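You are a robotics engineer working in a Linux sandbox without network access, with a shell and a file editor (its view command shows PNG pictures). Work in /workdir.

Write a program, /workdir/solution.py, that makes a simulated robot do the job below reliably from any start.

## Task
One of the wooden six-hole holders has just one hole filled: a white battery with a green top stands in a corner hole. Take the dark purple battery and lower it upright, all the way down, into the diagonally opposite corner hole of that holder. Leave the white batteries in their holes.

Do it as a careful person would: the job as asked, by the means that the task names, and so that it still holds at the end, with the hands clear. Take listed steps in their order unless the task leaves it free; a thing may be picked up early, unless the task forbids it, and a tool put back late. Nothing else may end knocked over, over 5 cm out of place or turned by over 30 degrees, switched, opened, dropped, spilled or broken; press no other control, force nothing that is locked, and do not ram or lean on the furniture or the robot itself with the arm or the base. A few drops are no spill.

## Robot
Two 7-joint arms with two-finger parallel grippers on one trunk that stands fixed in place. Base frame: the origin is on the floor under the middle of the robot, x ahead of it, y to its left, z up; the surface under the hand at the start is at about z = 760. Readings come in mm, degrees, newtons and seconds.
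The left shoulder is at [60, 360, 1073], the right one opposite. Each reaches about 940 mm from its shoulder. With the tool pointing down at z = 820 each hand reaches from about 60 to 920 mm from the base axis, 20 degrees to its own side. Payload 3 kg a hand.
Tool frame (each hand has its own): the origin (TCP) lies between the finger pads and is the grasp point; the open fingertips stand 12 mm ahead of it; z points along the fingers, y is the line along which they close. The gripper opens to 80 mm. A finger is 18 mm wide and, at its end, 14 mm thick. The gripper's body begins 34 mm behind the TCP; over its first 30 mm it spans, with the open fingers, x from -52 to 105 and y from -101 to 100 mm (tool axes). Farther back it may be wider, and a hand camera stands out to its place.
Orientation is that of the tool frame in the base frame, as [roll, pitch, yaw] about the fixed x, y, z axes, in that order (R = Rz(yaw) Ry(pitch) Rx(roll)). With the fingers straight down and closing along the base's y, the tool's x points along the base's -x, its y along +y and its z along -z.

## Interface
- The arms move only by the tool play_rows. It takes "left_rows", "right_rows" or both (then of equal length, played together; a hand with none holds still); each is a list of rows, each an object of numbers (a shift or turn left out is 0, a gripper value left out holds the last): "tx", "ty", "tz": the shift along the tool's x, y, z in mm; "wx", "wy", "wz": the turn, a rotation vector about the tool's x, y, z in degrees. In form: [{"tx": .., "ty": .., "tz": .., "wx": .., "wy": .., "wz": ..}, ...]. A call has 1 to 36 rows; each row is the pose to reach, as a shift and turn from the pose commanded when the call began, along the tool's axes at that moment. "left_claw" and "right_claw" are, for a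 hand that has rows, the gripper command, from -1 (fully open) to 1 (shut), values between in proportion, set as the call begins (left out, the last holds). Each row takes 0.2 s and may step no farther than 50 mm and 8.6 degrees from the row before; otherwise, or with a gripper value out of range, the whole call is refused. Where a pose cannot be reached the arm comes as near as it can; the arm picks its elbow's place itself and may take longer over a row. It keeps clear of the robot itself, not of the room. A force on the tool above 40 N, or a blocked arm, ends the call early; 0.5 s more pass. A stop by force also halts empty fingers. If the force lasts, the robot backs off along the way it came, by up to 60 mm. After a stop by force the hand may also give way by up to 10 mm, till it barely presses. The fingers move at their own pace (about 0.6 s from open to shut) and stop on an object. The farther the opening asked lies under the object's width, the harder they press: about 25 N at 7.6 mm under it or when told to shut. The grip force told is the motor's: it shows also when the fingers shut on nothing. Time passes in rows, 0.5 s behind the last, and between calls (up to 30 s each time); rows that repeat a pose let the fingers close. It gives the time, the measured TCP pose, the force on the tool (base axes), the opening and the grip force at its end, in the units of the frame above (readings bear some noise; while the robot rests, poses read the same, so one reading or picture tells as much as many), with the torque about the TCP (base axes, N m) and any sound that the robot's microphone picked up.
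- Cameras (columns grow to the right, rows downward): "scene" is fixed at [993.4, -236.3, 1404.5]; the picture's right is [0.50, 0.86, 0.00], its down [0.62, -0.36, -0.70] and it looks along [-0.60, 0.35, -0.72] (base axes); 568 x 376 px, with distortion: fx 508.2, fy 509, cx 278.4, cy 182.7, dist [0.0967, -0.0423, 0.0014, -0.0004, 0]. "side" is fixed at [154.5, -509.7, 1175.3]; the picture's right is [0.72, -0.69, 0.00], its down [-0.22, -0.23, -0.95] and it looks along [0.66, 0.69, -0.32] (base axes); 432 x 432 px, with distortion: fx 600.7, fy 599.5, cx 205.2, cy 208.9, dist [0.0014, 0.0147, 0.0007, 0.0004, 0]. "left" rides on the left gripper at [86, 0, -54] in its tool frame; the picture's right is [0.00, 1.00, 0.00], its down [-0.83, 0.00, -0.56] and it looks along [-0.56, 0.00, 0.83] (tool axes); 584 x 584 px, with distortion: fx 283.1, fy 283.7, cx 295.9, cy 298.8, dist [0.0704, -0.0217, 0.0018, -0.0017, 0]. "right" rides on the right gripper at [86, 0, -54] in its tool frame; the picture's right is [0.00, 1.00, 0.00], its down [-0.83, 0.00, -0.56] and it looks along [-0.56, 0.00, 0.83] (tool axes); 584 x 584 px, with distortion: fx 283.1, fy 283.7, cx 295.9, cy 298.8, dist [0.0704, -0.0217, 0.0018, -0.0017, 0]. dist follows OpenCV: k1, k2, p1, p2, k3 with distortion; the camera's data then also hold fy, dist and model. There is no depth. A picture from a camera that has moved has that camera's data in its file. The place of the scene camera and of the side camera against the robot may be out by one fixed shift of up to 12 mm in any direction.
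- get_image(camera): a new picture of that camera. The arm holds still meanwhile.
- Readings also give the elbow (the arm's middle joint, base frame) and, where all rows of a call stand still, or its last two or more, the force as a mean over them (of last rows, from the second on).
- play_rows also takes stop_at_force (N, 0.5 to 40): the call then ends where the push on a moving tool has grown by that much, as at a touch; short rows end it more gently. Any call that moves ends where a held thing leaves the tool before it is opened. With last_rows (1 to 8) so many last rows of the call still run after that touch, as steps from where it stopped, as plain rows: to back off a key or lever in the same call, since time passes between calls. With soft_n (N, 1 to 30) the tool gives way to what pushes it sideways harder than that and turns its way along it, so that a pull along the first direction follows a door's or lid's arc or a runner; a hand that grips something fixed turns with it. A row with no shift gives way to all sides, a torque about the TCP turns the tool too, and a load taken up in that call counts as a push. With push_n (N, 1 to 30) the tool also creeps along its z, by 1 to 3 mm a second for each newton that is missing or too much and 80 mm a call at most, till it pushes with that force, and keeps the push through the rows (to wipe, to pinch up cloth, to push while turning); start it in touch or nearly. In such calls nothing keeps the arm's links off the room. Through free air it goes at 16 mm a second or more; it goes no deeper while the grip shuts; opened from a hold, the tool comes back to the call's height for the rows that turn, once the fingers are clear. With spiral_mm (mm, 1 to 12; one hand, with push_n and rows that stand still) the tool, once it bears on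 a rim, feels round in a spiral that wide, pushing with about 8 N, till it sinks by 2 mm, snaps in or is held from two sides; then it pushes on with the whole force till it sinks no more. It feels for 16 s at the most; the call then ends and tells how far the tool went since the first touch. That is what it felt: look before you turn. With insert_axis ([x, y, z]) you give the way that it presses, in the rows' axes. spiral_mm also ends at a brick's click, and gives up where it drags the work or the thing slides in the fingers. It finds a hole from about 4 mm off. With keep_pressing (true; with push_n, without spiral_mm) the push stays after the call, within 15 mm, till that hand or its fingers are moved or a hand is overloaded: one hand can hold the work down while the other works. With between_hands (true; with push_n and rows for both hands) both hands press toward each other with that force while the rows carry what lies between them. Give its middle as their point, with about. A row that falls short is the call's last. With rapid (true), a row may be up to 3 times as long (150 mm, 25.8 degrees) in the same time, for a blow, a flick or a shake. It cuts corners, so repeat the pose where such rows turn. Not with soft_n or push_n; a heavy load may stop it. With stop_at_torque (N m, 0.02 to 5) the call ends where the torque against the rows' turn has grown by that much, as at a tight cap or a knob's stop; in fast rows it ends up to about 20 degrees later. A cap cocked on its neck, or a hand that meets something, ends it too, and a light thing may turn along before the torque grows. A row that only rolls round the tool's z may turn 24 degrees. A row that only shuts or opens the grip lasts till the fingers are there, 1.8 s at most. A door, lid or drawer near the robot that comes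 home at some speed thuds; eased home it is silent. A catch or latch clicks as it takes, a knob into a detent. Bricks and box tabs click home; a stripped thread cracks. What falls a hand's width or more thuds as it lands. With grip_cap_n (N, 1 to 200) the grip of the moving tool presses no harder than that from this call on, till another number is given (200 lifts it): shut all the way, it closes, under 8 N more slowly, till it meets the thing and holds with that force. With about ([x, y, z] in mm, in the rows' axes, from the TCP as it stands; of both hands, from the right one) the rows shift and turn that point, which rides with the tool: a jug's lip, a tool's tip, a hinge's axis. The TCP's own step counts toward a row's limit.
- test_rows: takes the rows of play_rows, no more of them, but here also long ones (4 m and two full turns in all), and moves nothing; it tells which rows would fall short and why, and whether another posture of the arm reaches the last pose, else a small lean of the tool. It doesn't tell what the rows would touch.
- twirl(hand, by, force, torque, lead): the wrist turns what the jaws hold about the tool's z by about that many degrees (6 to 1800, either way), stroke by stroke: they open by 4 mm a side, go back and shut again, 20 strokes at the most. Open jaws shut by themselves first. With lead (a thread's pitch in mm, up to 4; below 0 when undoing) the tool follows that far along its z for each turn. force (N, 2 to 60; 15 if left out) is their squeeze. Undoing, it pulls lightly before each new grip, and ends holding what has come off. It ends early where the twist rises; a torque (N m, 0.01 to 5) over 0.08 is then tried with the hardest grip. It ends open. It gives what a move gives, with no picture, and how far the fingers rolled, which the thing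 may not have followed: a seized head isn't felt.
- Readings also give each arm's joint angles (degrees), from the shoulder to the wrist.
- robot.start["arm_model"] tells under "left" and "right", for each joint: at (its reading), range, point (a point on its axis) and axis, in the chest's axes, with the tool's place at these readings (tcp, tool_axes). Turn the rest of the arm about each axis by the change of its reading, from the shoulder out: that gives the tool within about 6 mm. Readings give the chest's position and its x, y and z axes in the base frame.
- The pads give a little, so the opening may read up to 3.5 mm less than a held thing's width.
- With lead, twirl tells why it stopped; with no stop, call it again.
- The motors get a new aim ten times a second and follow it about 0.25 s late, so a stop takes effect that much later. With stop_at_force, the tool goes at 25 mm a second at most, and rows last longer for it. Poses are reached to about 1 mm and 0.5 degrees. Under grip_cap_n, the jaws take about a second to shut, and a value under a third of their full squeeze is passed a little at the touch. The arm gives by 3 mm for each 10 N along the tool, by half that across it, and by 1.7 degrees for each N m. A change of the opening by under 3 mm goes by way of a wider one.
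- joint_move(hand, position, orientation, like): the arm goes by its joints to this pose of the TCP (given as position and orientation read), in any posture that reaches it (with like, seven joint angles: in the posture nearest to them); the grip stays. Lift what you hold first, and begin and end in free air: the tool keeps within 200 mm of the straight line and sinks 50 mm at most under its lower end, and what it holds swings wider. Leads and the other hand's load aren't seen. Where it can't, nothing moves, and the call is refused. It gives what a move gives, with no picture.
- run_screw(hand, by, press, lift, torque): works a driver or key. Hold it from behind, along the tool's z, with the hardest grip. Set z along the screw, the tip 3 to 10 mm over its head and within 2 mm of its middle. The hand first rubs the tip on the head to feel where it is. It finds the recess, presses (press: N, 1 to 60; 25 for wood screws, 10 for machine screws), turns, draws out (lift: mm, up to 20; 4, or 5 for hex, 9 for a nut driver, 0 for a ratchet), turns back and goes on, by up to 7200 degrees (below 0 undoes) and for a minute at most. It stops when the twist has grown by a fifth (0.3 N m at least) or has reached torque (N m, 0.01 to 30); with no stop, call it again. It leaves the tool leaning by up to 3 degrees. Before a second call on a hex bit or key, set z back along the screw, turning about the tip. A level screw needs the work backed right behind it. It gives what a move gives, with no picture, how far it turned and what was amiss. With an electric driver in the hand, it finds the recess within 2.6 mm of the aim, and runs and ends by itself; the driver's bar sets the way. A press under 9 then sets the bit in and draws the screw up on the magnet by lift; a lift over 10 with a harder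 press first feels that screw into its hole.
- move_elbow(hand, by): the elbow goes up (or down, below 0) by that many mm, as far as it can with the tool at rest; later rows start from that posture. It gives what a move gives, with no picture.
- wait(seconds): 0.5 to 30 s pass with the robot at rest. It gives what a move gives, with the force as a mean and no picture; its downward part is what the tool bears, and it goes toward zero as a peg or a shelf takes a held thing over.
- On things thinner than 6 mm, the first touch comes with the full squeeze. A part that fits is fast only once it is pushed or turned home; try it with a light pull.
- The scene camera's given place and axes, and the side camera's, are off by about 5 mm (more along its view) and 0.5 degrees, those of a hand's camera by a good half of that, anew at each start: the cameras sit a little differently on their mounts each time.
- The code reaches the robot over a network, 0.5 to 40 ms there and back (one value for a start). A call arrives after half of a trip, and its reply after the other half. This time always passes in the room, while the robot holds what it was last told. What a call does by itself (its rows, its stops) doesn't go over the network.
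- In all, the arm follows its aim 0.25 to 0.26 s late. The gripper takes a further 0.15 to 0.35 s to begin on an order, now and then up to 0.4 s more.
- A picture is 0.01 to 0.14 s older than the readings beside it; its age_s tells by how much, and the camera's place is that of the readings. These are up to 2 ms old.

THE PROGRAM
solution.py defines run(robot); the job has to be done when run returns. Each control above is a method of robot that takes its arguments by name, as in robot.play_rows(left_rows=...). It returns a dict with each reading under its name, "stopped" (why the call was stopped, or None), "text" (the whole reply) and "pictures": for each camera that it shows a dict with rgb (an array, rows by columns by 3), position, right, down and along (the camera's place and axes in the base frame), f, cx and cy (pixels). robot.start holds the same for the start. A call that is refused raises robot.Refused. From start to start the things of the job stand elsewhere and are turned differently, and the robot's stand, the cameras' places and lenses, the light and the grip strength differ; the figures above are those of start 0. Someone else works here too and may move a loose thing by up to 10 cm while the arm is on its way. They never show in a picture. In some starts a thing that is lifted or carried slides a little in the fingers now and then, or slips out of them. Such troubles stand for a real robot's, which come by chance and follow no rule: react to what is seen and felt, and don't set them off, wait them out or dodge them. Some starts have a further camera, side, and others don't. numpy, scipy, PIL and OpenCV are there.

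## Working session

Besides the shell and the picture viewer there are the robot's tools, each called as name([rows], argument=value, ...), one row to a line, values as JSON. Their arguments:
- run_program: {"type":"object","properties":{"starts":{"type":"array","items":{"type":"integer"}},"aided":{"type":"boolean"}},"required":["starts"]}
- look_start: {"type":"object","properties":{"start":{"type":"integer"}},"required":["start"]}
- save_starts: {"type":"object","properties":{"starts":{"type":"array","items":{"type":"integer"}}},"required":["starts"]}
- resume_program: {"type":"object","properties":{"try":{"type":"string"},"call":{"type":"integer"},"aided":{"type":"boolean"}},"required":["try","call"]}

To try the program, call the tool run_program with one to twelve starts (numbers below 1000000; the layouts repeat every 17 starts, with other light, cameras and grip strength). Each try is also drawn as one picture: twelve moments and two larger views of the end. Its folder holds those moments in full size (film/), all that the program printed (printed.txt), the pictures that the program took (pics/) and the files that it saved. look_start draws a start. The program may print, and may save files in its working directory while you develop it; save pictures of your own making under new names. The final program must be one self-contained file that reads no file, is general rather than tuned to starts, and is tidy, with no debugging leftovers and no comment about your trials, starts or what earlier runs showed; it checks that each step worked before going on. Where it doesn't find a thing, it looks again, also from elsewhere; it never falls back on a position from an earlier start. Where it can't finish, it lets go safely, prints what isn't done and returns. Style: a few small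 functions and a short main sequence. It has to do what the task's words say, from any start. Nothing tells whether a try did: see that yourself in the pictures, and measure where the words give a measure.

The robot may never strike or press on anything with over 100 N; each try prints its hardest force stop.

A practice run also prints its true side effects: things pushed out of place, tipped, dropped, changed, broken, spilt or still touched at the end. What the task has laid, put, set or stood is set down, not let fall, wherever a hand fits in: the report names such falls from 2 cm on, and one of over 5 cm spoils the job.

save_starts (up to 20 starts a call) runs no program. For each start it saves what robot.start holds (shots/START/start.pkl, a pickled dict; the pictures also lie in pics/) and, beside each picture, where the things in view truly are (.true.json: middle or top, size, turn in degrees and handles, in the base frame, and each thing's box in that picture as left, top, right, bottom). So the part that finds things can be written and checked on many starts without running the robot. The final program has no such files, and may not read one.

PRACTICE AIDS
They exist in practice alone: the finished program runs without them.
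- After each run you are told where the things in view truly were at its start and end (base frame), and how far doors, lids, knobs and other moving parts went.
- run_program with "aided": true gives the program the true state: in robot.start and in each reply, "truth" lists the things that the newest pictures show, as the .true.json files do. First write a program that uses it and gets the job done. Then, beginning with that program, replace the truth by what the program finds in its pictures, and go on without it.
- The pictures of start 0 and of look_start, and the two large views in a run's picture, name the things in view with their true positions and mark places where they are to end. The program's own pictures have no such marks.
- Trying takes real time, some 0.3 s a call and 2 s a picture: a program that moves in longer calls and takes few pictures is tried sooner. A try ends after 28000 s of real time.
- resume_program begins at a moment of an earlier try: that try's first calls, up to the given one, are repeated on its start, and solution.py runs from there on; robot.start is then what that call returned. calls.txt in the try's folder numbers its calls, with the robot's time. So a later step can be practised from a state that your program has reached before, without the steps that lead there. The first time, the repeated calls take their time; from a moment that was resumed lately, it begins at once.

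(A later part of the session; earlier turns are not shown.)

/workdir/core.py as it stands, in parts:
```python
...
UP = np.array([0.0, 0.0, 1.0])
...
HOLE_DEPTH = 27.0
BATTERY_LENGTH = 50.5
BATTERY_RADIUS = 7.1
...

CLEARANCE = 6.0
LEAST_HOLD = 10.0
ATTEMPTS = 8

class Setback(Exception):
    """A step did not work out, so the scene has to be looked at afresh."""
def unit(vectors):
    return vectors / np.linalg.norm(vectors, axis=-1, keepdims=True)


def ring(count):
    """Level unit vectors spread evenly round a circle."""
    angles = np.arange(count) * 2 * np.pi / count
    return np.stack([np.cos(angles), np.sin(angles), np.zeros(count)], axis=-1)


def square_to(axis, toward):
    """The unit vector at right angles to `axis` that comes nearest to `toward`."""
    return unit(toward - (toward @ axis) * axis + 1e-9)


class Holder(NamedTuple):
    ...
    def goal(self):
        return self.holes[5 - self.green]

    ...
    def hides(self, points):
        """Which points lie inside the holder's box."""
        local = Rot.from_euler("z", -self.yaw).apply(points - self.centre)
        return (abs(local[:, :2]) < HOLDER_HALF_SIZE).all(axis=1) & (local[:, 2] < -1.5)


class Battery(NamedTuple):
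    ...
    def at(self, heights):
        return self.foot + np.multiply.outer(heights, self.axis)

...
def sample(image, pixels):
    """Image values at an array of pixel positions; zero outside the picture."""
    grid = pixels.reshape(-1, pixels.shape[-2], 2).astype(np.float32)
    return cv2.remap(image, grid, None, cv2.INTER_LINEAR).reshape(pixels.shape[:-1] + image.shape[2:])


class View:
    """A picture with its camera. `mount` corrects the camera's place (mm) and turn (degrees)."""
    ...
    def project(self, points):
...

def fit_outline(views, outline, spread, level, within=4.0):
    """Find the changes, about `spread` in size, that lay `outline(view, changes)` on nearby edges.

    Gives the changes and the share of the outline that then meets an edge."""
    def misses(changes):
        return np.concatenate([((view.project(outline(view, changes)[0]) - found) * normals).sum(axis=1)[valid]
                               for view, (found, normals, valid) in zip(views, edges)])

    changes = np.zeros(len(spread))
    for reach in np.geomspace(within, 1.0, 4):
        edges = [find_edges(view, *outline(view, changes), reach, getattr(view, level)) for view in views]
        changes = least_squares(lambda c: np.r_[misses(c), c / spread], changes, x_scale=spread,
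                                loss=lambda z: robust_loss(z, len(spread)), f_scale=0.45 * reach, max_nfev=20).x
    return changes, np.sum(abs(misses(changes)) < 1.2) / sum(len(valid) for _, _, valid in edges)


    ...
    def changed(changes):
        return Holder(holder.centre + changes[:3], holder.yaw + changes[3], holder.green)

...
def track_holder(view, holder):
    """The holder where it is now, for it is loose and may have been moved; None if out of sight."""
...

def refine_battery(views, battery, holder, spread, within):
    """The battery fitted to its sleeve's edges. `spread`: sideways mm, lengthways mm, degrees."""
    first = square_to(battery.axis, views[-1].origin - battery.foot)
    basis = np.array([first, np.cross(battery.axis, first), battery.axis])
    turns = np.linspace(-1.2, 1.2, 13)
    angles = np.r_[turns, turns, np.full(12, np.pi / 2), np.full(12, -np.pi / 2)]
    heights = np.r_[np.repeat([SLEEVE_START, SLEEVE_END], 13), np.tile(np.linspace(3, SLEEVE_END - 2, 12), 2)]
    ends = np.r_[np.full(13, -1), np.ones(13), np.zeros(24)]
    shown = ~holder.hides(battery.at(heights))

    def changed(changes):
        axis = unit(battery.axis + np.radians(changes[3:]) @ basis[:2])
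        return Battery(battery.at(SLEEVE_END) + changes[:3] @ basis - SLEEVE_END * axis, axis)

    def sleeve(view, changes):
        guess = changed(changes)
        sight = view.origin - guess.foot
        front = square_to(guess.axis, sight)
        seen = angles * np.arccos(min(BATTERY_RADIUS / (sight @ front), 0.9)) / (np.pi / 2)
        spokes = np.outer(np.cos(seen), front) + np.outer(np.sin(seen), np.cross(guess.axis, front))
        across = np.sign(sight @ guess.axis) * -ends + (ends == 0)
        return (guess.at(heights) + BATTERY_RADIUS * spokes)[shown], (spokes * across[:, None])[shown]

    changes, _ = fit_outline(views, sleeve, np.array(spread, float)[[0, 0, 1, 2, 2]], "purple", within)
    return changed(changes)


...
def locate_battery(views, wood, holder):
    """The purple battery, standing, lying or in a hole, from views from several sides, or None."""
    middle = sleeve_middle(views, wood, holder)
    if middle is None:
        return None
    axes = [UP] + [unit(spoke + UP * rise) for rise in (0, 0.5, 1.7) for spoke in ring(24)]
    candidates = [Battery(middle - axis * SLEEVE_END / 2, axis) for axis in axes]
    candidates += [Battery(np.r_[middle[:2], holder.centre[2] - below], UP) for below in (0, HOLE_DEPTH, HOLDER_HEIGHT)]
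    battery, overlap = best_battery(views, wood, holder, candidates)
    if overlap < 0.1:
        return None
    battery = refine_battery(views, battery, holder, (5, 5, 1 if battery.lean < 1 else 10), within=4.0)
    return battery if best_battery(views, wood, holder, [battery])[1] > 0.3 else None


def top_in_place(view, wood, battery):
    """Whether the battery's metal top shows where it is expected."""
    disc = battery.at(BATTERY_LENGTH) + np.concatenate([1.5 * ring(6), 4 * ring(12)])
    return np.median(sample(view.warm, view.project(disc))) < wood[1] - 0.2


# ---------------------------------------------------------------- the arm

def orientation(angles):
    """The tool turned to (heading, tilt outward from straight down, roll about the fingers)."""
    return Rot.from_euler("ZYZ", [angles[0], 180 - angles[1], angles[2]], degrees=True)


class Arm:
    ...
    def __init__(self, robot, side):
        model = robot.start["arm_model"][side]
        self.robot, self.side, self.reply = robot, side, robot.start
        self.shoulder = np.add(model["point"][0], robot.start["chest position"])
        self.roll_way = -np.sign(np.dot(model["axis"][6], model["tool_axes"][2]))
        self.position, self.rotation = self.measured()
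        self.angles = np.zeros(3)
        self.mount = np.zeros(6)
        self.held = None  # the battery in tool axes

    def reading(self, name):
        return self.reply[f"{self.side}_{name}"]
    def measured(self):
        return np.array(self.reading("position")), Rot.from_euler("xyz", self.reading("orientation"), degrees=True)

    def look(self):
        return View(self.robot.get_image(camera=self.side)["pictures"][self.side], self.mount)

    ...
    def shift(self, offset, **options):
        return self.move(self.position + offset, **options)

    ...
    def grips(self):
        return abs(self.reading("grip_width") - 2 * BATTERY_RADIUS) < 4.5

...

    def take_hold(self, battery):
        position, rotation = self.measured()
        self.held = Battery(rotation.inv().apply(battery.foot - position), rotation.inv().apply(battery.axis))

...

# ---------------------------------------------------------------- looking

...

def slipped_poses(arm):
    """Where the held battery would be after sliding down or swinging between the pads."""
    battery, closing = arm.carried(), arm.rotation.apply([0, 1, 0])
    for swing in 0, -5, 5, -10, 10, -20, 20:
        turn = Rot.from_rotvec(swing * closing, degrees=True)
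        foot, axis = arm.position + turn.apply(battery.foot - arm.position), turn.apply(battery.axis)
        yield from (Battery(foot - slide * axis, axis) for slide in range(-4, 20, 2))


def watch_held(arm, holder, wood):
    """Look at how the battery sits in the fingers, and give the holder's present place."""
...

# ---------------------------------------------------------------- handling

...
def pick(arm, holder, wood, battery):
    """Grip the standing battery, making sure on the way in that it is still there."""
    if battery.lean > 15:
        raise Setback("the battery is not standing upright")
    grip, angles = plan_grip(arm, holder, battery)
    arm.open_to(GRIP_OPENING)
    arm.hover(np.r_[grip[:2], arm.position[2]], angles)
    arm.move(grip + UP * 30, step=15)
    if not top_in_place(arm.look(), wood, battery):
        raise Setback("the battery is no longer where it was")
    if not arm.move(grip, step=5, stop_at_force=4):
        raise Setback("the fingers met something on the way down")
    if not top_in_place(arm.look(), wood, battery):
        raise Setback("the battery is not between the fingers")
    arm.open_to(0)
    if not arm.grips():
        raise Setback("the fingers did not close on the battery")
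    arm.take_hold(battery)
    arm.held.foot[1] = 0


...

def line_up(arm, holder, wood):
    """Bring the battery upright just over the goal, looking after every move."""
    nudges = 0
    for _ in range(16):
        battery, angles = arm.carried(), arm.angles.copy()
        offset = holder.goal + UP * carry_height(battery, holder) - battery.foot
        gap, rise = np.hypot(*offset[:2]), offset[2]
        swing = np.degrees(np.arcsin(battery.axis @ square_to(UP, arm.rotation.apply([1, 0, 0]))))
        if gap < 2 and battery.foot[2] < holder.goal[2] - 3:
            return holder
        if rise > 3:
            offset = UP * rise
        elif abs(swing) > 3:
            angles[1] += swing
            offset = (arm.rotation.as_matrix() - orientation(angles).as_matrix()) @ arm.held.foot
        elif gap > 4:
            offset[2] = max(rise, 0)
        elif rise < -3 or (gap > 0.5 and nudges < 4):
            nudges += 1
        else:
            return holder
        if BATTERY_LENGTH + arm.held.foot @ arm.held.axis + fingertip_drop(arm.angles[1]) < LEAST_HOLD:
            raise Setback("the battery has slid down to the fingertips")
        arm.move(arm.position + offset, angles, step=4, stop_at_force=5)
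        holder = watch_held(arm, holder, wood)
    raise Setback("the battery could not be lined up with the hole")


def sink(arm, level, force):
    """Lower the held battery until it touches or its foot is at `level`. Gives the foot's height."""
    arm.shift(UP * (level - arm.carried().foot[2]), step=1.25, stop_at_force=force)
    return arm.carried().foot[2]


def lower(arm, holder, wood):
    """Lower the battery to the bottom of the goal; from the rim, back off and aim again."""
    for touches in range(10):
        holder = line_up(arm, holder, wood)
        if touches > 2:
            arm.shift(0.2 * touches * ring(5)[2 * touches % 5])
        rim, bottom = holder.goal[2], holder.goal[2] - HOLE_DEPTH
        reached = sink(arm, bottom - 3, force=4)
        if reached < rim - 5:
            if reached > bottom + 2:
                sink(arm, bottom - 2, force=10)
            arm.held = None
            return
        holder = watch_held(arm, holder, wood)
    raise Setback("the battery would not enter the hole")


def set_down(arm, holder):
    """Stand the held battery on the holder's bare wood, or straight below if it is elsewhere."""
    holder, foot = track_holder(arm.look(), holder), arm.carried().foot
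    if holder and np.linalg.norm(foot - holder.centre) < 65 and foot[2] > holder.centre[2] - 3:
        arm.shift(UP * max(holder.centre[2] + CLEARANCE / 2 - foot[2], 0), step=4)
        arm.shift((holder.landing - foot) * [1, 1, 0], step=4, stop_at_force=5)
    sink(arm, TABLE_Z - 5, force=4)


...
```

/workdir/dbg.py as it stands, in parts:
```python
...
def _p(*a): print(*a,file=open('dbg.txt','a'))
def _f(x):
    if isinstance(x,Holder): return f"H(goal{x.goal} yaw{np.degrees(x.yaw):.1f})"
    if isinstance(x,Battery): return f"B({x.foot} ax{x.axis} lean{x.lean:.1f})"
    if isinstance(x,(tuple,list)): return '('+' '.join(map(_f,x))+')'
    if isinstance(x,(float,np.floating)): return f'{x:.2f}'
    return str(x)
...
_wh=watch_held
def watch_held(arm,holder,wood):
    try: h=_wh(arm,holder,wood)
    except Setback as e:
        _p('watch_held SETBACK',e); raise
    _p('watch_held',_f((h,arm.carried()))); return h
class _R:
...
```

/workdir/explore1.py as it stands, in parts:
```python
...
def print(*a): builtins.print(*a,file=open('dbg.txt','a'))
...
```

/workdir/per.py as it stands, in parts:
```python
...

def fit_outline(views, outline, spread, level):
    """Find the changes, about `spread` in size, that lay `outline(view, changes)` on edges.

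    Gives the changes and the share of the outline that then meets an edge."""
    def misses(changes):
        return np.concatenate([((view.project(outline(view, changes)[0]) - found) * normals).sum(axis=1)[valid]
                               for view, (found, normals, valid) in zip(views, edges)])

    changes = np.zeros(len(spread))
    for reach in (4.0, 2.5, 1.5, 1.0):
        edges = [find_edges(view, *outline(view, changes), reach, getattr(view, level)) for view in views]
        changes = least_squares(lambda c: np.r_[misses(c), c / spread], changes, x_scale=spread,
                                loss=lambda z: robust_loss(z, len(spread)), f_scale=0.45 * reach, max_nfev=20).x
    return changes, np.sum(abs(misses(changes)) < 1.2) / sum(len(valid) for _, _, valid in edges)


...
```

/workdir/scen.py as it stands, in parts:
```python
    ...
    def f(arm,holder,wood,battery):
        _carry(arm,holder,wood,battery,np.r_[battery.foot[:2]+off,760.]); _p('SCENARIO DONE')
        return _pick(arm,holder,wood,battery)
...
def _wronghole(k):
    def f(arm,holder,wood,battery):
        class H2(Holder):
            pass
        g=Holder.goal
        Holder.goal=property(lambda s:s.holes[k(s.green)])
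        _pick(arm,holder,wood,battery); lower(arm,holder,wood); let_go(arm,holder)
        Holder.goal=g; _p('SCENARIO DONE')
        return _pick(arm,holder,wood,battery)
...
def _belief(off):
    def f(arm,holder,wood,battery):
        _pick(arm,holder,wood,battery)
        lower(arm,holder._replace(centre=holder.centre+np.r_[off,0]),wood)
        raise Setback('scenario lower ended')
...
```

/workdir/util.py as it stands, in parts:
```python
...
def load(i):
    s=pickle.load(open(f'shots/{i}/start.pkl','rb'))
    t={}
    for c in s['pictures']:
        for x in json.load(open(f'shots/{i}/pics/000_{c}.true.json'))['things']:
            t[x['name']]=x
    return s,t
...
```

```bash
cd /workdir && cat > trk.py <<'E'
import sys,re,glob,pickle,time
from core import *
np.set_printoptions(suppress=True,precision=2,linewidth=220)
def arr(s): return np.array(s.split(),float)
def holds(d):
    """each hold: mount, surveyed battery, reference picture index, held picture indices"""
    L=pickle.load(open(f'{d}/log.pkl','rb')); T=open(f'{d}/dbg.txt').read().splitlines()
    out=[];cur=None;k=None
    for l in T:
        if l.startswith('  pic'): k=int(l.split()[1])
        if l.startswith('calibrate'): mount=arr(re.findall(r'\[(.*?)\]',l)[1])
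        if l.startswith('survey ('):
            m=re.search(r'B\(\[(.*?)\] ax\[(.*?)\]',l); B=Battery(arr(m[1]),unit(arr(m[2]))); cur=dict(mount=mount,B=B,pics=[],old=[]); out.append(cur)
        if l.startswith('top_in_place True'): cur['ref']=k
        if l.startswith('watch_held (H'):
            cur['pics'].append(k); m=re.search(r'B\(\[(.*?)\] ax\[(.*?)\]',l); cur['old'].append(Battery(arr(m[1]),unit(arr(m[2]))))
    return L,[c for c in out if c['pics'] and 'ref' in c]
def pose(e):
    s=e[0]; return np.array(e[3][s+'_position']),Rot.from_euler('xyz',e[3][s+'_orientation'],degrees=True)
SIDE=np.array([[BATTERY_RADIUS*np.cos(a),BATTERY_RADIUS*np.sin(a),h] for a in np.linspace(-.9,.9,11) for h in np.arange(.5,BATTERY_LENGTH,1.)])
TOP=np.concatenate([r*ring(6*r)+UP*(BATTERY_LENGTH-.5) for r in range(1,7)])
SKIN=np.r_[SIDE,TOP]
SW=np.arange(-15,15.1,.5); SL=np.arange(-6,20,.5)
def track(L,c,k,mode='l1'):
    p0,R0=pose(L[c['ref']]); foot=R0.inv().apply(c['B'].foot-p0); axis=R0.inv().apply(c['B'].axis)
    front=square_to(axis,np.array([1.,0,0])); M=np.array([front,np.cross(axis,front),axis])
    v0=View(L[c['ref']][1],c['mount']); ref=np.log(sample(v0.rgb,v0.project(p0+R0.apply(foot+SKIN@M)))+8)
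    foot[1]=0
    p,R=pose(L[k]); v=View(L[k][1],c['mount'])
    sc=np.zeros((len(SW),len(SL)))
    for i,sw in enumerate(SW):
        A=(R*Rot.from_euler('y',sw,degrees=True)).as_matrix()
        pts=(foot+SKIN@M-SL[:,None,None]*axis)@A.T+p
        d=np.log(sample(v.rgb,v.project(pts))+8)-ref
        d-=np.median(d,axis=(1,2),keepdims=True)
        sc[i]=np.minimum(abs(d),.5).mean(axis=(1,2))
    i,j=np.unravel_index(np.argmin(sc),sc.shape)
    A=R*Rot.from_euler('y',SW[i],degrees=True)
    B=Battery(p+A.apply(foot-SL[j]*axis),A.apply(axis))
    return SW[i],SL[j],sc[i,j],sc[SW==0][0][SL==0][0],B,(p,R,foot,axis)
def one(d):
    L,H=holds(d); s=''
    for c in H:
        rows=[]
        for k,old in zip(c['pics'],c['old']):
            sw,sl,sc,s0,B,(p,R,foot,axis)=track(L,c,k); t=L[k][2].get('alkaline battery')
            e=''
            if t: e=' e%.1f/%.1f'%(np.linalg.norm(B.at(25.25)-t['centre']),np.linalg.norm(old.at(25.25)-t['centre']))
            rows.append(f'{sw:g},{sl:g}({sc*100:.0f}/{s0*100:.0f}){e}')
        s+=d[5:]+' tilt%.0f '%np.degrees(np.arccos(-R.apply(UP)[2]))+' | '.join(rows[:8])+'\n'
    return s
if __name__=='__main__':
    from multiprocessing import Pool
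    ds=sorted(sum([glob.glob(f'runs/{a}*') for a in sys.argv[1:]],[]))
    with Pool(4) as P: print(''.join(P.map(one,ds)))
E
nproc; time python trk.py 018 008 009
```

```text
2
008_start10 tilt16 -0.5,0(12/12) e0.7/1.0 | -1,0(14/14) e0.7/0.6 | -1,0(13/14) e1.2/1.0
008_start14 tilt36 0.5,1(13/14) e1.8/2.5 | 0,-0.5(13/14) e1.0/1.4
008_start16 tilt0 0,0(15/15) e1.1/1.5 | 0,0.5(16/16) e1.3/1.6 | -1,0(16/16) e1.8/2.2
008_start2 tilt0 0,0(11/11) e1.2/1.6 | -0.5,0(11/11) e2.0/2.1 | 0,0.5(10/11) e0.9/1.0 | -1,0(11/12) e1.6/1.4 | -0.5,0(11/11) e1.4/1.4
008_start3 tilt0 0,-0.5(13/13) e1.0/1.0 | -0.5,-0.5(14/14) e0.9/0.7 | -0.5,-0.5(15/16) e0.7/0.8 | -1,0(12/12) e0.7/0.8 | -0.5,-0.5(15/15) e0.9/1.0 | -0.5,-0.5(13/15) e0.3/0.8 | -0.5,-0.5(14/14) e1.0/1.0 | -0.5,-0.5(14/16) e0.6/0.7
008_start4 tilt0 0.5,0.5(15/16) e0.5/0.7 | -1.5,0.5(15/16) e0.5/0.9
008_start6 tilt8 -0.5,-0.5(12/14) e0.3/0.5 | -0.5,-0.5(13/15) e1.1/0.9 | -0.5,-0.5(15/17) e0.3/0.3 | -0.5,0(13/14) e0.7/0.7 | -0.5,-0.5(13/15) e0.9/0.9 | -0.5,0(13/14) e0.8/0.5
008_start7 tilt10 0.5,0.5(13/13) e0.9/1.5 | -0.5,0(13/13) e0.7/0.9 | -0.5,0(13/13) e1.2/1.6 | -0.5,0(13/13) e1.2/1.4 | -0.5,0(13/13) e1.0/1.1 | -0.5,0(12/13) e0.9/1.2
009_start11 tilt0 0,0.5(11/12) e1.2/1.2 | -0.5,0(13/13) e1.3/1.6 | -0.5,0.5(12/13) e0.8/0.7 | -1.5,0(12/12) e1.1/0.6 | -0.5,0(13/13) e0.9/0.9
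009_start12 tilt4 -1,-0.5(12/13) e0.5/1.2 | 0,0(11/11) e0.7/0.7 | 0,-0.5(12/14) e0.3/0.9 | -1,-0.5(12/13) e0.9/0.7 | -0.5,-0.5(12/14) e0.3/0.8 | 0,0(11/11) e0.4/1.0 | 0,0(14/14) e0.4/0.6 | -1,-0.5(12/12) e0.4/1.3
009_start13 tilt0 1,0(16/16) e1.4/1.3 | -1,0(15/15) e0.4/0.9
009_start15 tilt0 -0.5,5(10/17) e1.3/1.6 | 0.5,5.5(11/20) e0.9/0.9 | -0.5,5.5(12/19) e0.6/1.0 | -0.5,6(12/20) e1.2/1.5
009_start18 tilt20 0,0.5(13/13) e0.4/0.5 | -0.5,0(14/14) e0.7/0.7 | -0.5,0(13/14) e0.6/0.4
009_start20 tilt0 0.5,1(11/15) e1.1/0.6 | 0,1(14/16) e0.7/0.1
009_start21 tilt0 0,0.5(13/14) e1.0/0.7 | -1,1(15/16) e2.0/1.7 | -0.5,1(14/17) e1.7/1.4 | 0.5,0.5(13/14) e1.2/1.0 | -0.5,0.5(15/16) e0.9/1.4
009_start22 tilt0 -1,-0.5(16/16) e1.0/1.4 | -1,0(18/18) e0.9/1.6
009_start23 tilt8 -0.5,5.5(14/20) e1.1/0.7 | -0.5,5.5(16/22) e1.0/1.3 | -0.5,5.5(15/22) e0.7/0.6
009_start24 tilt10 0,0(11/11) e0.9/0.6 | 0,-0.5(13/14) e0.3/0.3 | 0,-0.5(13/14) e0.8/0.6 | 0,0(13/13) e1.0/1.1
009_start8 tilt0 -0.5,0(14/14) e1.2/0.8 | -1.5,0.5(15/15) e1.6/1.0 | -1.5,0.5(15/16) e1.6/0.8 | -2,0(15/16) e1.7/1.2
009_start9 tilt0 1,0.5(14/14) e1.0/1.0 | -1,0(14/14) e0.6/1.0 | -0.5,0.5(15/15) e0.5/0.5 | -1,0(16/16) e0.6/0.7 | -1,0(15/15) e0.5/1.2 | -1,0(15/15) e0.6/1.3
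018_start7001 tilt35 1,-0.5(10/11) e0.6/3.6 | 1,-0.5(12/13) e0.8/6.6 | 0.5,-1.5(13/14) e1.9/5.0 | 0.5,-0.5(13/14) e1.1/5.9 | 0,-0.5(14/14) e0.5/5.8 | 0.5,0(13/13) e0.6/5.1 | 0.5,0(12/12) e0.6/18.5

real	0m42.425s
user	1m1.515s
sys	0m2.585s
```

```bash
cd /workdir && cat > bias.py <<'E'
from trk import *
A=[];B_=[];C=[]
for d in sorted(sum([glob.glob(f'runs/{a}*') for a in sys.argv[1:]],[])):
    T=open(d+'/dbg.txt').read().splitlines()
    s=next(l for l in T if l.startswith('survey (')); w=next(l for l in T if l.startswith('watch_held (H'))
    g=arr(re.search(r'goal\[(.*?)\]',s)[1]); b=arr(re.search(r'B\(\[(.*?)\]',s)[1]); g2=arr(re.search(r'goal\[(.*?)\]',w)[1])
    ax=arr(re.search(r'ax\[(.*?)\]',s)[1])
    if np.linalg.norm((b-g)[:2]-[16,12])<2: A.append(np.r_[b-g,np.degrees(ax[:2])])
    B_.append((g2-g)[:2])
A=np.array(A);B_=np.array(B_)
print('battery-goal in survey',A.mean(0),A.std(0),len(A)); print('tracked-surveyed goal',B_.mean(0),B_.std(0),'max',np.linalg.norm(B_,axis=1).max(), np.sort(np.linalg.norm(B_,axis=1))[-8:])
E
python bias.py 008 009 014 015 018
```

```text
battery-goal in survey [16.01 12.47  0.37  0.03 -0.05] [0.1  0.08 0.12 0.13 0.37] 36
tracked-surveyed goal [-0.03 -0.01] [0.28 0.26] max 0.8499999999999893 [0.45 0.45 0.51 0.54 0.69 0.71 0.75 0.85]
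```

```bash
cd /workdir && python - <<'E'
s=open('core.py').read()
def rep(a,b,n=1):
    global s
    assert s.count(a)==n,(a,s.count(a)); s=s.replace(a,b)
rep('''CLEARANCE = 6.0
''','''SLIDES = np.arange(-16, 22, 0.5)
SWINGS = Rot.from_rotvec(np.outer(np.arange(-12, 12.5, 0.5), [0, 1, 0]), degrees=True).as_matrix()

CLEARANCE = 6.0
''')
rep('''def refine_battery(views, battery, holder, spread, within):
    """The battery fitted to its sleeve's edges. `spread`: sideways mm, lengthways mm, degrees."""
''','''def refine_battery(views, battery, holder):
    """The battery fitted to its sleeve's edges."""
''')
rep('''    changes, _ = fit_outline(views, sleeve, np.array(spread, float)[[0, 0, 1, 2, 2]], "purple", within)
    return changed(changes)
''','''    lean_spread = 1.0 if battery.lean < 1 else 10.0
    changes, _ = fit_outline(views, sleeve, np.array([5, 5, 5, lean_spread, lean_spread]), "purple")
    return changed(changes)
''')
rep('''refine_battery(views, battery, holder, (5, 5, 1 if battery.lean < 1 else 10), within=4.0)''','''refine_battery(views, battery, holder)''')
rep('''def fit_outline(views, outline, spread, level, within=4.0):''','''def fit_outline(views, outline, spread, level):''')
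rep('''np.geomspace(within, 1.0, 4)''','''np.geomspace(4.0, 1.0, 4)''')
rep('''    return np.median(sample(view.warm, view.project(disc))) < wood[1] - 0.2
''','''    return np.median(sample(view.warm, view.project(disc))) < wood[1] - 0.2


def surface(battery):
    """Points on the top of a battery, given in tool axes, and on its side toward the hand camera."""
    side = [BATTERY_RADIUS * ring(24)[np.arange(-3, 4)] + UP * height for height in np.arange(0.5, BATTERY_LENGTH)]
    top = [radius * ring(4 * radius) + UP * BATTERY_LENGTH for radius in range(1, 7)]
    front = square_to(battery.axis, np.array([1.0, 0.0, 0.0]))
    return battery.foot + np.concatenate(side + top) @ [front, np.cross(battery.axis, front), battery.axis]
''')
rep('''        self.held = None  # the battery in tool axes
''','''        self.held = None  # the battery in tool axes
        self.as_gripped = None  # the same at the moment of gripping, with its colours then
''')
a=s.index('    def take_hold(self, battery):'); b=s.index('# ---------------------------------------------------------------- looking')
s=s[:a]+'''    def to_base(self, points):
        position, rotation = self.measured()
        return position + points @ rotation.as_matrix().T

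    def colours_at(self, view, points):
        return np.log(sample(view.rgb, view.project(self.to_base(points))) + 8)

    def take_hold(self, battery):
        """Note where the battery sits, centred by the pads, and how it looks there."""
        position, rotation = self.measured()
        self.held = Battery(*rotation.inv().apply([battery.foot - position, battery.axis]) * [1, 0, 1])
        self.as_gripped = self.held, self.colours_at(self.look(), surface(self.held))

    def review_hold(self, view, holder):
        """Find the slide and swing between the pads at which the battery looks as it did when gripped."""
        first, colours = self.as_gripped
        shown = ~holder.hides(self.to_base(surface(self.held)))
        slid = surface(first)[shown] - SLIDES[:, None, None] * first.axis
        change = self.colours_at(view, np.array([slid @ turn.T for turn in SWINGS])) - colours[shown]
        mismatch = np.minimum(abs(change - np.median(change, axis=(2, 3), keepdims=True)), 0.5).mean(axis=(2, 3))
        swing, slide = np.unravel_index(np.argmin(mismatch), mismatch.shape)
        self.held = Battery(SWINGS[swing] @ (first.foot - SLIDES[slide] * first.axis), SWINGS[swing] @ first.axis)

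    def carried(self):
        """Where the held battery is now, unless it has moved in the fingers."""
        return Battery(self.to_base(self.held.foot), self.measured()[1].apply(self.held.axis))


'''+s[b:]
a=s.index('def slipped_poses(arm):'); b=s.index('# ---------------------------------------------------------------- handling')
s=s[:a]+'''def watch_held(arm, holder):
    """Look at how the battery sits in the fingers, and give the holder's present place."""
    if not arm.grips():
        raise Setback("the battery slipped out")
    view = arm.look()
    arm.review_hold(view, holder)
    seen, offset = track_holder(view, holder), arm.carried().foot - holder.goal
    if not seen and np.linalg.norm(offset) < 40 and offset[2] > -ENTERED:
        raise Setback("the holder is no longer under the battery")
    return seen or holder


'''+s[b:]
rep('''    arm.take_hold(battery)
    arm.held.foot[1] = 0
''','''    arm.take_hold(battery)
''')
rep('''LEAST_HOLD = 10.0
''','''ENTERED = 4.0
LEAST_HOLD = 10.0
''')
rep('def line_up(arm, holder, wood):','def line_up(arm, holder):')
rep('''        if gap < 2 and battery.foot[2] < holder.goal[2] - 3:''','''        if gap < 2 and battery.foot[2] < holder.goal[2] - ENTERED:''')
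rep('''        holder = watch_held(arm, holder, wood)
    raise Setback("the battery could not be lined up''','''        holder = watch_held(arm, holder)
    raise Setback("the battery could not be lined up''')
a=s.index('def sink(arm, level, force):'); b=s.index('def set_down(arm, holder):')
s=s[:a]+'''def sink(arm, level, force):
    """Lower the held battery until it touches or its foot is at `level`."""
    arm.shift(UP * (level - arm.carried().foot[2]), step=1.25, stop_at_force=force)


def lower(arm, holder):
    """Lower the battery to the bottom of the goal; from the rim, back off and aim again."""
    bottom = holder.goal[2] - HOLE_DEPTH
    for touches in range(10):
        holder = line_up(arm, holder)
        if touches > 2:
            arm.shift(0.2 * touches * ring(5)[2 * touches % 5])
        sink(arm, bottom - 3, force=4)
        holder = watch_held(arm, holder)
        depth = holder.goal[2] - arm.carried().foot[2]
        if depth > ENTERED:
            if depth < HOLE_DEPTH - 2:
                sink(arm, bottom - 2, force=10)
            arm.held = None
            return
    raise Setback("the battery would not enter the hole")


'''+s[b:]
rep('foot[2] > holder.centre[2] - 3:','foot[2] > holder.centre[2] - ENTERED:')
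rep('lower(arm, holder, wood)','lower(arm, holder)')
open('core.py','w').write(s)
d=open('dbg.py').read()
d=d.replace('''def watch_held(arm,holder,wood):
    try: h=_wh(arm,holder,wood)''','''def watch_held(arm,holder):
    try: h=_wh(arm,holder)''').replace('''_p('watch_held',_f((h,arm.carried()))); return h''','''f=arm.as_gripped[0]; _p('watch_held',_f((h,arm.carried())),'slide %.1f swing %.1f'%(f.foot@f.axis-arm.held.foot@arm.held.axis,np.degrees(np.arcsin(np.cross(f.axis,arm.held.axis)[1]))),'seen' if h is not holder else 'UNSEEN'); return h''')
open('dbg.py','w').write(d)
c=open('scen.py').read().replace('lower(arm,holder,wood)','lower(arm,holder)').replace('np.r_[off,0]),wood)','np.r_[off,0]))'); open('scen.py','w').write(c)
open('hold.py','w').write('''import sys,re,glob,numpy as np
for d in sorted(sum([glob.glob(f'runs/{a}*') for a in sys.argv[1:]],[])):
    out=[];tr=None;last=''
    for l in open(d+'/dbg.txt').read().splitlines():
        if l.startswith('  mv'): last=l
        if l.startswith('plan_grip ('): out.append('TILT'+l.split()[-2])
        if l.startswith('  pic'):
            m=re.search(r'TRUE \\[(.*?)\\] (\\d+)',l); tr=m and (np.array(m[1].split(','),float),m[2])
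        if l.startswith('watch_held (H'):
            m=re.search(r'B\\(\\[(.*?)\\] ax\\[(.*?)\\]',l); c=np.array(m[1].split(),float)+25.25*np.array(m[2].split(),float); w=l.split()
            out.append(('T' if 'stopped' in last else '')+f"{float(w[-4]):g}/{float(w[-2]):g}"+('(%.1f)'%np.linalg.norm(c-tr[0]) if tr else '')+('U' if w[-1]=='UNSEEN' else ''))
        if 'SETBACK' in l and not l.startswith('watch'): out.append('['+l[l.find('SETBACK')+8:]+']')
    print(d[9:],*out)
''')
E
cat core.py dbg.py > solution.py && python -c "import solution" && cp core.py core_v4.py
```

```text
(no output)
```

run_program(starts=[7001,7007,3102,48], aided=true)

```text
start 7001: the program ran to its end; ended at 73 s after 46 calls; force stops 0; side effects: none; picture: runs/019_start7001/film.png
truly, at the start (base frame, mm): alkaline battery middle [878.0, -13.0, 816.0], turned -90.0 degrees; wooden battery holder front right hole top [862.0, -25.0, 763.0], turned -90.0 degrees; tester button middle [561.0, 295.0, 781.0], slid to -0.0 (shut 0.0, open 2.0); tester first spring contact middle [551.0, 335.0, 787.0], slid to -0.0 (shut 0.0, open 4.0); battery tester middle [565.0, 315.0, 777.0], turned -90.0 degrees; first label left end middle [617.0, 198.0, 760.0], turned to -0.0 degrees (shut -150.0, open 150.0); torch head middle [540.0, -300.0, 821.0], turned -90.0 degrees; paper label middle [617.0, 176.0, 760.0], turned -90.0 degrees; first label right end middle [617.0, 154.0, 760.0], turned to -0.0 degrees (shut -150.0, open 150.0); second label left end middle [574.0, 82.0, 760.0], turned to -0.0 degrees (shut -150.0, open 150.0); zinc carbon battery middle [545.0, 408.0, 770.0], turned 90.0 degrees; torch button middle [528.0, -300.0, 786.0], slid to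 -0.0 (shut 0.0, open 2.0); charger start button middle [644.0, 405.0, 787.0], slid to -0.0 (shut 0.0, open 2.0); paper label middle [574.0, 60.0, 760.0], turned -90.0 degrees; pocket torch middle [540.0, -300.0, 785.0], turned -90.0 degrees; small wooden box middle [545.0, 430.0, 776.0], turned -90.0 degrees
truly, at the end (base frame, mm): alkaline battery middle [863.0, -25.0, 788.0], turned -90.0 degrees; wooden battery holder front right hole top [862.0, -25.0, 763.0], turned -90.0 degrees; torch head middle [540.0, -300.0, 821.0], turned -90.0 degrees; rechargeable battery middle [540.0, -380.0, 788.0], turned 10.0 degrees; tester first spring contact middle [551.0, 335.0, 787.0], slid to -0.0 (shut 0.0, open 4.0); rechargeable battery middle [540.0, -410.0, 788.0], turned 80.0 degrees; torch button middle [528.0, -300.0, 786.0], slid to -0.0 (shut 0.0, open 2.0); rechargeable battery middle [540.0, -440.0, 788.0], turned 150.0 degrees; pocket torch middle [540.0, -300.0, 785.0], turned -90.0 degrees; tester button middle [561.0, 295.0, 781.0], slid to -0.0 (shut 0.0, open 2.0); zinc carbon battery middle [545.0, 408.0, 770.0], turned 90.0 degrees; rechargeables rack middle [555.0, -410.0, 775.0], turned -90.0 degrees; battery tester middle [565.0, 315.0, 777.0], turned -90.0 degrees; small wooden box middle [545.0, 430.0, 776.0], turned -90.0 degrees; zinc carbon battery middle [545.0, 430.0, 770.0], turned -90.0 degrees; recycling tub lid middle [560.0, 560.0, 841.0], turned -90.0 degrees
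truly, parts that move: tester button slides from 0 (shut) to 2 (open) mm: -0 at the start, -0 to -0 on the way, -0 at the end; tester first spring contact slides from 0 (shut) to 4 (open) mm: -0 at the start, -0 to -0 on the way, -0 at the end; first label left end turns from -150 (shut) to 150 (open) degrees: -0 at the start, -0 to -0 on the way, -0 at the end; first label right end turns from -150 (shut) to 150 (open) degrees: -0 at the start, -0 to -0 on the way, -0 at the end; second label left end turns from -150 (shut) to 150 (open) degrees: -0 at the start, -0 to -0 on the way, -0 at the end; torch button slides from 0 (shut) to 2 (open) mm: -0 at the start, -0 to -0 on the way, -0 at the end; charger start button slides from 0 (shut) to 2 (open) mm: -0 at the start, -0 to -0 on the way, -0 at the end; fourth label right end turns from -150 (shut) to 150 (open) degrees: -0 at the start, -0 to -0 on the way, -0 at the end
Done: the purple battery is seated in the corner opposite the green-topped one.

start 7007: the program ran to its end; ended at 74 s after 49 calls; force stops 0; side effects: none; picture: runs/019_start7007/film.png
truly, at the start (base frame, mm): alkaline battery middle [728.0, -58.0, 816.0], turned -90.0 degrees; wooden battery holder front right hole top [712.0, -70.0, 763.0], turned -90.0 degrees; torch head middle [490.0, -300.0, 821.0], turned -90.0 degrees; rechargeable battery middle [490.0, -380.0, 788.0], turned 10.0 degrees; rechargeable battery middle [490.0, -410.0, 788.0], turned 80.0 degrees; torch button middle [478.0, -300.0, 786.0], slid to -0.0 (shut 0.0, open 2.0); pocket torch middle [490.0, -300.0, 785.0], turned -90.0 degrees; rechargeable battery middle [490.0, -440.0, 788.0], turned 150.0 degrees; rechargeables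 rack middle [505.0, -410.0, 775.0], turned -90.0 degrees; motor switch middle [655.0, -483.0, 795.0], turned to -0.0 degrees (shut 0.0, open 34.0); propeller middle [708.0, -490.0, 826.0], turned to -0.0 degrees (shut 0.0, open 360.0); first label right end middle [567.0, 154.0, 760.0], turned to -0.0 degrees (shut -150.0, open 150.0); paper label middle [567.0, 176.0, 760.0], turned -90.0 degrees; first label left end middle [567.0, 198.0, 760.0], turned to -0.0 degrees (shut -150.0, open 150.0); fourth label right end middle [527.0, -201.0, 760.0], turned to -0.0 degrees (shut -150.0, open 150.0); tester button middle [511.0, 295.0, 781.0], slid to -0.0 (shut 0.0, open 2.0)
truly, at the end (base frame, mm): alkaline battery middle [712.0, -70.0, 788.0], turned -91.0 degrees; wooden battery holder front right hole top [712.0, -70.0, 763.0], turned -90.0 degrees; torch head middle [490.0, -300.0, 821.0], turned -90.0 degrees; rechargeable battery middle [490.0, -380.0, 788.0], turned 10.0 degrees; tester first spring contact middle [501.0, 335.0, 787.0], slid to -0.0 (shut 0.0, open 4.0); rechargeable battery middle [490.0, -410.0, 788.0], turned 80.0 degrees; torch button middle [478.0, -300.0, 786.0], slid to -0.0 (shut 0.0, open 2.0); rechargeable battery middle [490.0, -440.0, 788.0], turned 150.0 degrees; pocket torch middle [490.0, -300.0, 785.0], turned -90.0 degrees; tester button middle [511.0, 295.0, 781.0], slid to -0.0 (shut 0.0, open 2.0); rechargeables rack middle [505.0, -410.0, 775.0], turned -90.0 degrees; zinc carbon battery middle [495.0, 408.0, 770.0], turned 90.0 degrees; battery tester middle [515.0, 315.0, 777.0], turned -90.0 degrees; small wooden box middle [495.0, 430.0, 776.0], turned -90.0 degrees; recycling tub lid middle [510.0, 560.0, 841.0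], turned -90.0 degrees; zinc carbon battery middle [495.0, 430.0, 770.0], turned -90.0 degrees
truly, parts that move: torch button slides from 0 (shut) to 2 (open) mm: -0 at the start, -0 to -0 on the way, -0 at the end; motor switch turns from 0 (shut) to 34 (open) degrees: -0 at the start, -0 to -0 on the way, -0 at the end; propeller turns from 0 (shut) to 360 (open) degrees: -0 at the start, -0 to -0 on the way, -0 at the end; first label right end turns from -150 (shut) to 150 (open) degrees: -0 at the start, -0 to -0 on the way, -0 at the end; first label left end turns from -150 (shut) to 150 (open) degrees: -0 at the start, -0 to -0 on the way, -0 at the end; fourth label right end turns from -150 (shut) to 150 (open) degrees: -0 at the start, -0 to -0 on the way, -0 at the end; tester button slides from 0 (shut) to 2 (open) mm: -0 at the start, -0 to -0 on the way, -0 at the end; tester first spring contact slides from 0 (shut) to 4 (open) mm: -0 at the start, -0 to -0 on the way, -0 at the end
Done: the purple battery is seated in the corner opposite the green-topped one.

start 3102: the program ran to its end; ended at 115 s after 75 calls; force stops 0; side effects: none; picture: runs/019_start3102/film.png
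truly, at the start (base frame, mm): alkaline battery middle [688.0, 37.0, 816.0], turned -90.0 degrees; wooden battery holder front right hole top [672.0, 25.0, 763.0], turned -90.0 degrees; tester button middle [511.0, 345.0, 781.0], slid to -0.0 (shut 0.0, open 2.0); tester first spring contact middle [501.0, 385.0, 787.0], slid to -0.0 (shut 0.0, open 4.0); battery tester middle [515.0, 365.0, 777.0], turned -90.0 degrees; torch head middle [490.0, -250.0, 821.0], turned -90.0 degrees; first label left end middle [567.0, 248.0, 760.0], turned to -0.0 degrees (shut -150.0, open 150.0); paper label middle [567.0, 226.0, 760.0], turned -90.0 degrees; first label right end middle [567.0, 203.0, 760.0], turned to -0.0 degrees (shut -150.0, open 150.0); square wooden frame middle [724.0, -123.0, 761.0], turned -90.0 degrees; fourth label right end middle [527.0, -151.0, 760.0], turned to -0.0 degrees (shut -150.0, open 150.0); pocket torch middle [490.0, -250.0, 785.0], turned -90.0 degrees; zinc carbon battery middle [495.0, 458.0, 770.0], turned 90.0 degrees; motor rig first spring contact middle [654.0, -342.0, 775.0], slid to -0.0 (shut 0.0, open 4.0); paper label middle [527.0, -128.0, 760.0], turned -90.0 degrees; charger start button middle [594.0, 455.0, 787.0], slid to -0.0 (shut 0.0, open 2.0)
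truly, at the end (base frame, mm): alkaline battery middle [671.0, 24.0, 788.0], turned -90.0 degrees; wooden battery holder front right hole top [671.0, 25.0, 763.0], turned -90.0 degrees; torch head middle [490.0, -250.0, 821.0], turned -90.0 degrees; rechargeable battery middle [490.0, -360.0, 788.0], turned 80.0 degrees; tester first spring contact middle [501.0, 385.0, 787.0], slid to -0.0 (shut 0.0, open 4.0); rechargeable battery middle [490.0, -330.0, 788.0], turned 10.0 degrees; rechargeable battery middle [490.0, -390.0, 788.0], turned 150.0 degrees; tester button middle [511.0, 345.0, 781.0], slid to -0.0 (shut 0.0, open 2.0); rechargeables rack middle [505.0, -360.0, 775.0], turned -90.0 degrees; battery tester middle [515.0, 365.0, 777.0], turned -90.0 degrees; torch button middle [478.0, -250.0, 786.0], slid to -0.0 (shut 0.0, open 2.0); pocket torch middle [490.0, -250.0, 785.0], turned -90.0 degrees; zinc carbon battery middle [495.0, 458.0, 770.0], turned 90.0 degrees; charger start button middle [594.0, 455.0, 787.0], slid to -0.0 (shut 0.0, open 2.0); small wooden box middle [495.0, 480.0, 776.0], turned -90.0 degrees; zinc carbon battery middle [495.0, 480.0, 770.0], turned -90.0 degrees
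truly, parts that move: tester button slides from 0 (shut) to 2 (open) mm: -0 at the start, -0 to -0 on the way, -0 at the end; tester first spring contact slides from 0 (shut) to 4 (open) mm: -0 at the start, -0 to -0 on the way, -0 at the end; first label left end turns from -150 (shut) to 150 (open) degrees: -0 at the start, -0 to -0 on the way, -0 at the end; first label right end turns from -150 (shut) to 150 (open) degrees: -0 at the start, -0 to -0 on the way, -0 at the end; fourth label right end turns from -150 (shut) to 150 (open) degrees: -0 at the start, -0 to -0 on the way, -0 at the end; motor rig first spring contact slides from 0 (shut) to 4 (open) mm: -0 at the start, -0 to -0 on the way, -0 at the end; charger start button slides from 0 (shut) to 2 (open) mm: -0 at the start, -0 to -0 on the way, -0 at the end; second label left end turns from -150 (shut) to 150 (open) degrees: -0 at the start, -0 to -0 on the way, -0 at the end
Setback: the battery has slid down to the fingertips.
Done: the purple battery is seated in the corner opposite the green-topped one.

start 48: the program ran to its end; ended at 80 s after 53 calls; force stops 0; side effects: none; picture: runs/019_start48/film.png
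truly, at the start (base frame, mm): alkaline battery middle [878.0, -13.0, 816.0], turned -90.0 degrees; wooden battery holder front right hole top [862.0, -25.0, 763.0], turned -90.0 degrees; torch head middle [540.0, -300.0, 821.0], turned -90.0 degrees; tester button middle [561.0, 295.0, 781.0], slid to -0.0 (shut 0.0, open 2.0); tester first spring contact middle [551.0, 335.0, 787.0], slid to -0.0 (shut 0.0, open 4.0); battery tester middle [565.0, 315.0, 777.0], turned -90.0 degrees; torch button middle [528.0, -300.0, 786.0], slid to -0.0 (shut 0.0, open 2.0); pocket torch middle [540.0, -300.0, 785.0], turned -90.0 degrees; first label left end middle [617.0, 198.0, 760.0], turned to -0.0 degrees (shut -150.0, open 150.0); paper label middle [617.0, 176.0, 760.0], turned -90.0 degrees; first label right end middle [617.0, 153.0, 760.0], turned to -0.0 degrees (shut -150.0, open 150.0); rechargeable battery middle [540.0, -380.0, 788.0], turned 10.0 degrees; fourth label right end middle [577.0, -201.0, 760.0], turned to -0.0 degrees (shut -150.0, open 150.0); paper label middle [577.0, -178.0, 760.0], turned -90.0 degrees; fourth label left end middle [577.0, -156.0, 760.0], turned to -0.0 degrees (shut -150.0, open 150.0); rechargeable battery middle [540.0, -410.0, 788.0], turned 80.0 degrees
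truly, at the end (base frame, mm): alkaline battery middle [863.0, -25.0, 788.0], turned -91.0 degrees; wooden battery holder front right hole top [863.0, -25.0, 763.0], turned -89.0 degrees; torch head middle [540.0, -300.0, 821.0], turned -90.0 degrees; rechargeable battery middle [540.0, -380.0, 788.0], turned 10.0 degrees; tester first spring contact middle [551.0, 335.0, 787.0], slid to -0.0 (shut 0.0, open 4.0); rechargeable battery middle [540.0, -410.0, 788.0], turned 80.0 degrees; torch button middle [528.0, -300.0, 786.0], slid to -0.0 (shut 0.0, open 2.0); rechargeable battery middle [540.0, -440.0, 788.0], turned 150.0 degrees; pocket torch middle [540.0, -300.0, 785.0], turned -90.0 degrees; tester button middle [561.0, 295.0, 781.0], slid to -0.0 (shut 0.0, open 2.0); zinc carbon battery middle [545.0, 408.0, 770.0], turned 90.0 degrees; rechargeables rack middle [555.0, -410.0, 775.0], turned -90.0 degrees; battery tester middle [565.0, 315.0, 777.0], turned -90.0 degrees; small wooden box middle [545.0, 430.0, 776.0], turned -90.0 degrees; zinc carbon battery middle [545.0, 430.0, 770.0], turned -90.0 degrees; recycling tub lid middle [560.0, 560.0, 841.0], turned -90.0 degrees
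truly, parts that move: tester button slides from 0 (shut) to 2 (open) mm: -0 at the start, -0 to -0 on the way, -0 at the end; tester first spring contact slides from 0 (shut) to 4 (open) mm: -0 at the start, -0 to -0 on the way, -0 at the end; torch button slides from 0 (shut) to 2 (open) mm: -0 at the start, -0 to -0 on the way, -0 at the end; first label left end turns from -150 (shut) to 150 (open) degrees: -0 at the start, -0 to -0 on the way, -0 at the end; first label right end turns from -150 (shut) to 150 (open) degrees: -0 at the start, -0 to -0 on the way, -0 at the end; fourth label right end turns from -150 (shut) to 150 (open) degrees: -0 at the start, -0 to -0 on the way, -0 at the end; fourth label left end turns from -150 (shut) to 150 (open) degrees: -0 at the start, -0 to -0 on the way, -0 at the end; third label left end turns from -150 (shut) to 150 (open) degrees: -0 at the start, -0 to -0 on the way, -0 at the end
Done: the purple battery is seated in the corner opposite the green-topped one.
```

```bash
cd /workdir && cp core.py solution.py; python hold.py 019; grep -E "  mv|watch_held|  pic" runs/019_start48/dbg.txt | sed -n 18,52p | cut -c1-150
```

```text
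start3102 TILT0 5.5/0.5(0.7) 5.5/0.5(0.7) 11.5/-1(1.5) [the battery has slid down to the fingertips] TILT0 0/0(0.5) 0/-1.5(1.0) 0.5/-0.5(0.5) -0/-0.5(0.3) -0/-0.5(0.2) 0/-1(0.2) T-0/-0.5(0.6)
start48 TILT36 -1/0(0.4) -0/-0.5(0.9) 0.5/0(1.2) -0.5/-0.5(0.9) T1/-1(2.1) -0/-0.5(0.8) -0/-0.5(1.3) -0.5/-0.5(0.9) 0.5/-0.5(1.8) -0/-0.5(1.0) -0.5/-4(1.3)
start7001 TILT36 -0.5/0.5(2.1) -0.5/0(1.4) -0.5/0(1.4) 0.5/0(2.4) -0/0.5(2.1) 0.5/0.5(2.4) T-2/-4.5(0.6)
start7007 TILT0 0.5/1(0.8) 0.5/0(0.4) 0.5/0(0.2) 0.5/0(0.5) 0.5/0(0.6) T0.5/0(0.4) 0.5/0(0.3) 0.5/0(0.5) T0.5/1(0.6)
  mv r 28.7 [879.1, -12.8, 840.3] [179.9, -36.1, 23.2] F [0.1, 0.3, -0.7] w 13.6 25.4 5 
  pic 7 right TRUE [879.0, -13.0, 821.0] 0 [862.0, -25.0, 763.0]
watch_held (H(goal[862.12 -25.87 788.89] yaw90.2) B([878.99 -12.91 796.19] ax[0. 0. 1.] lean0.2)) slide -1.0 swing 0.0 seen
  mv r 31.6 [861.0, -25.2, 840.0] [179.9, -36.1, 23.3] F [-0.3, 0.6, -0.2] w 13.6 26.4 5 
  pic 8 right TRUE [861.0, -25.0, 821.0] 0 [862.0, -25.0, 763.0]
watch_held (H(goal[862.44 -25.56 788.89] yaw90.2) B([860.53 -25.47 794.89] ax[0.01 0.01 1.  ] lean0.6)) slide -0.0 swing -0.5 seen
  mv r 33.5 [862.9, -26.2, 840.2] [179.9, -36.1, 23.2] F [-0.1, -0.8, -0.1] w 13.6 26.5 5 
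  pic 9 right TRUE [863.0, -26.0, 821.0] 0 [862.0, -25.0, 763.0]
watch_held (H(goal[862.37 -25.38 788.89] yaw90.3) B([862.79 -26.32 794.59] ax[0. 0. 1.] lean0.2)) slide 0.5 swing 0.0 seen
  mv r 35.5 [862.7, -25.0, 840.6] [179.9, -36.1, 23.3] F [-0.8, 0.8, -0.7] w 13.6 26.1 5 
  pic 10 right TRUE [862.0, -25.0, 822.0] 0 [862.0, -25.0, 763.0]
watch_held (H(goal[862.25 -25.56 788.89] yaw90.3) B([862.24 -25.27 795.99] ax[0.01 0.01 1.  ] lean0.6)) slide -0.5 swing -0.5 seen
  mv r 38.6 [862.8, -24.8, 833.8] [179.9, -36.1, 23.3] F [-0.2, 0.1, 0.1] w 13.6 26.3 4 stopped in row 8 (right hand): the force on the tool changed b
  pic 11 right TRUE [863.0, -25.0, 815.0] 0 [862.0, -25.0, 763.0]
watch_held (H(goal[862.76 -25.43 788.89] yaw90.4) B([861.95 -25.23 787.7 ] ax[0.02 0.01 1.  ] lean1.1)) slide 1.0 swing -1.0 seen
  mv r 40.3 [863.3, -25.0, 841.1] [179.9, -36.1, 22.8] F [-0.4, -0.4, -0.7] w 13.6 25.8 5 
  pic 12 right TRUE [863.0, -25.0, 822.0] 0 [862.0, -25.0, 763.0]
watch_held (H(goal[862.4  -25.56 788.89] yaw90.3) B([862.83 -25.27 795.99] ax[0.01 0.01 1.  ] lean0.6)) slide -0.0 swing -0.5 seen
  mv r 41.8 [862.2, -25.3, 840.6] [179.9, -36.1, 22.7] F [-0.1, -0.5, -0.7] w 13.6 25.8 5 
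  pic 13 right TRUE [862.0, -25.0, 822.0] 0 [862.0, -25.0, 763.0]
watch_held (H(goal[862.31 -25.35 788.89] yaw90.3) B([861.73 -25.57 795.49] ax[0.01 0.01 1.  ] lean0.6)) slide -0.0 swing -0.5 seen
  mv r 43.3 [862.1, -25.1, 840.5] [179.9, -36.1, 22.8] F [-0.5, 0.3, -0.7] w 13.6 26.0 5 
  pic 14 right TRUE [862.0, -25.0, 822.0] 0 [862.0, -25.0, 763.0]
watch_held (H(goal[862.29 -25.38 788.89] yaw90.3) B([861.63 -25.36 795.89] ax[0.01 0.01 1.  ] lean0.6)) slide -0.5 swing -0.5 seen
  mv r 44.8 [863.3, -25.0, 838.6] [179.9, -36.1, 22.8] F [0.2, 0.0, 0.1] w 13.6 26.2 5 
  pic 15 right TRUE [863.0, -25.0, 820.0] 0 [862.0, -25.0, 763.0]
watch_held (H(goal[862.44 -25.66 788.89] yaw90.4) B([862.82 -25.27 792.99] ax[0.01 0.01 1.  ] lean0.6)) slide 0.5 swing -0.5 seen
  mv r 46.7 [863.7, -25.9, 840.0] [179.9, -36.1, 22.7] F [0.2, 0.6, -0.4] w 13.6 25.6 5 
  pic 16 right TRUE [864.0, -26.0, 821.0] 0 [862.0, -25.0, 763.0]
watch_held (H(goal[862.46 -25.66 788.89] yaw90.3) B([863.23 -26.17 794.89] ax[0.01 0.01 1.  ] lean0.6)) slide -0.0 swing -0.5 seen
  mv r 54.1 [863.3, -24.9, 806.8] [179.9, -36.2, 22.8] F [-1.0, -0.6, 4.3] w 13.6 25.8 4 
  pic 17 right TRUE [863.0, -25.0, 788.0] 0 [863.0, -25.0, 763.0]
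watch_held (H(goal[863.7  -25.96 788.89] yaw90.9) B([860.39 -26.19 762.3 ] ax[0.06 0.03 1.  ] lean4.0)) slide -0.5 swing -4.0 seen
  mv r 56.8 [863.5, -25.8, 805.4] [-180.0, -35.9, 22.7] F [-0.1, 0.5, 2.4] w 28.4 0.1  
  mv r 59.4 [863.8, -25.4, 889.7] [-180.0, -35.9, 22.7] F [0.0, -0.6, 0.3] w 28.5 0.2  
```

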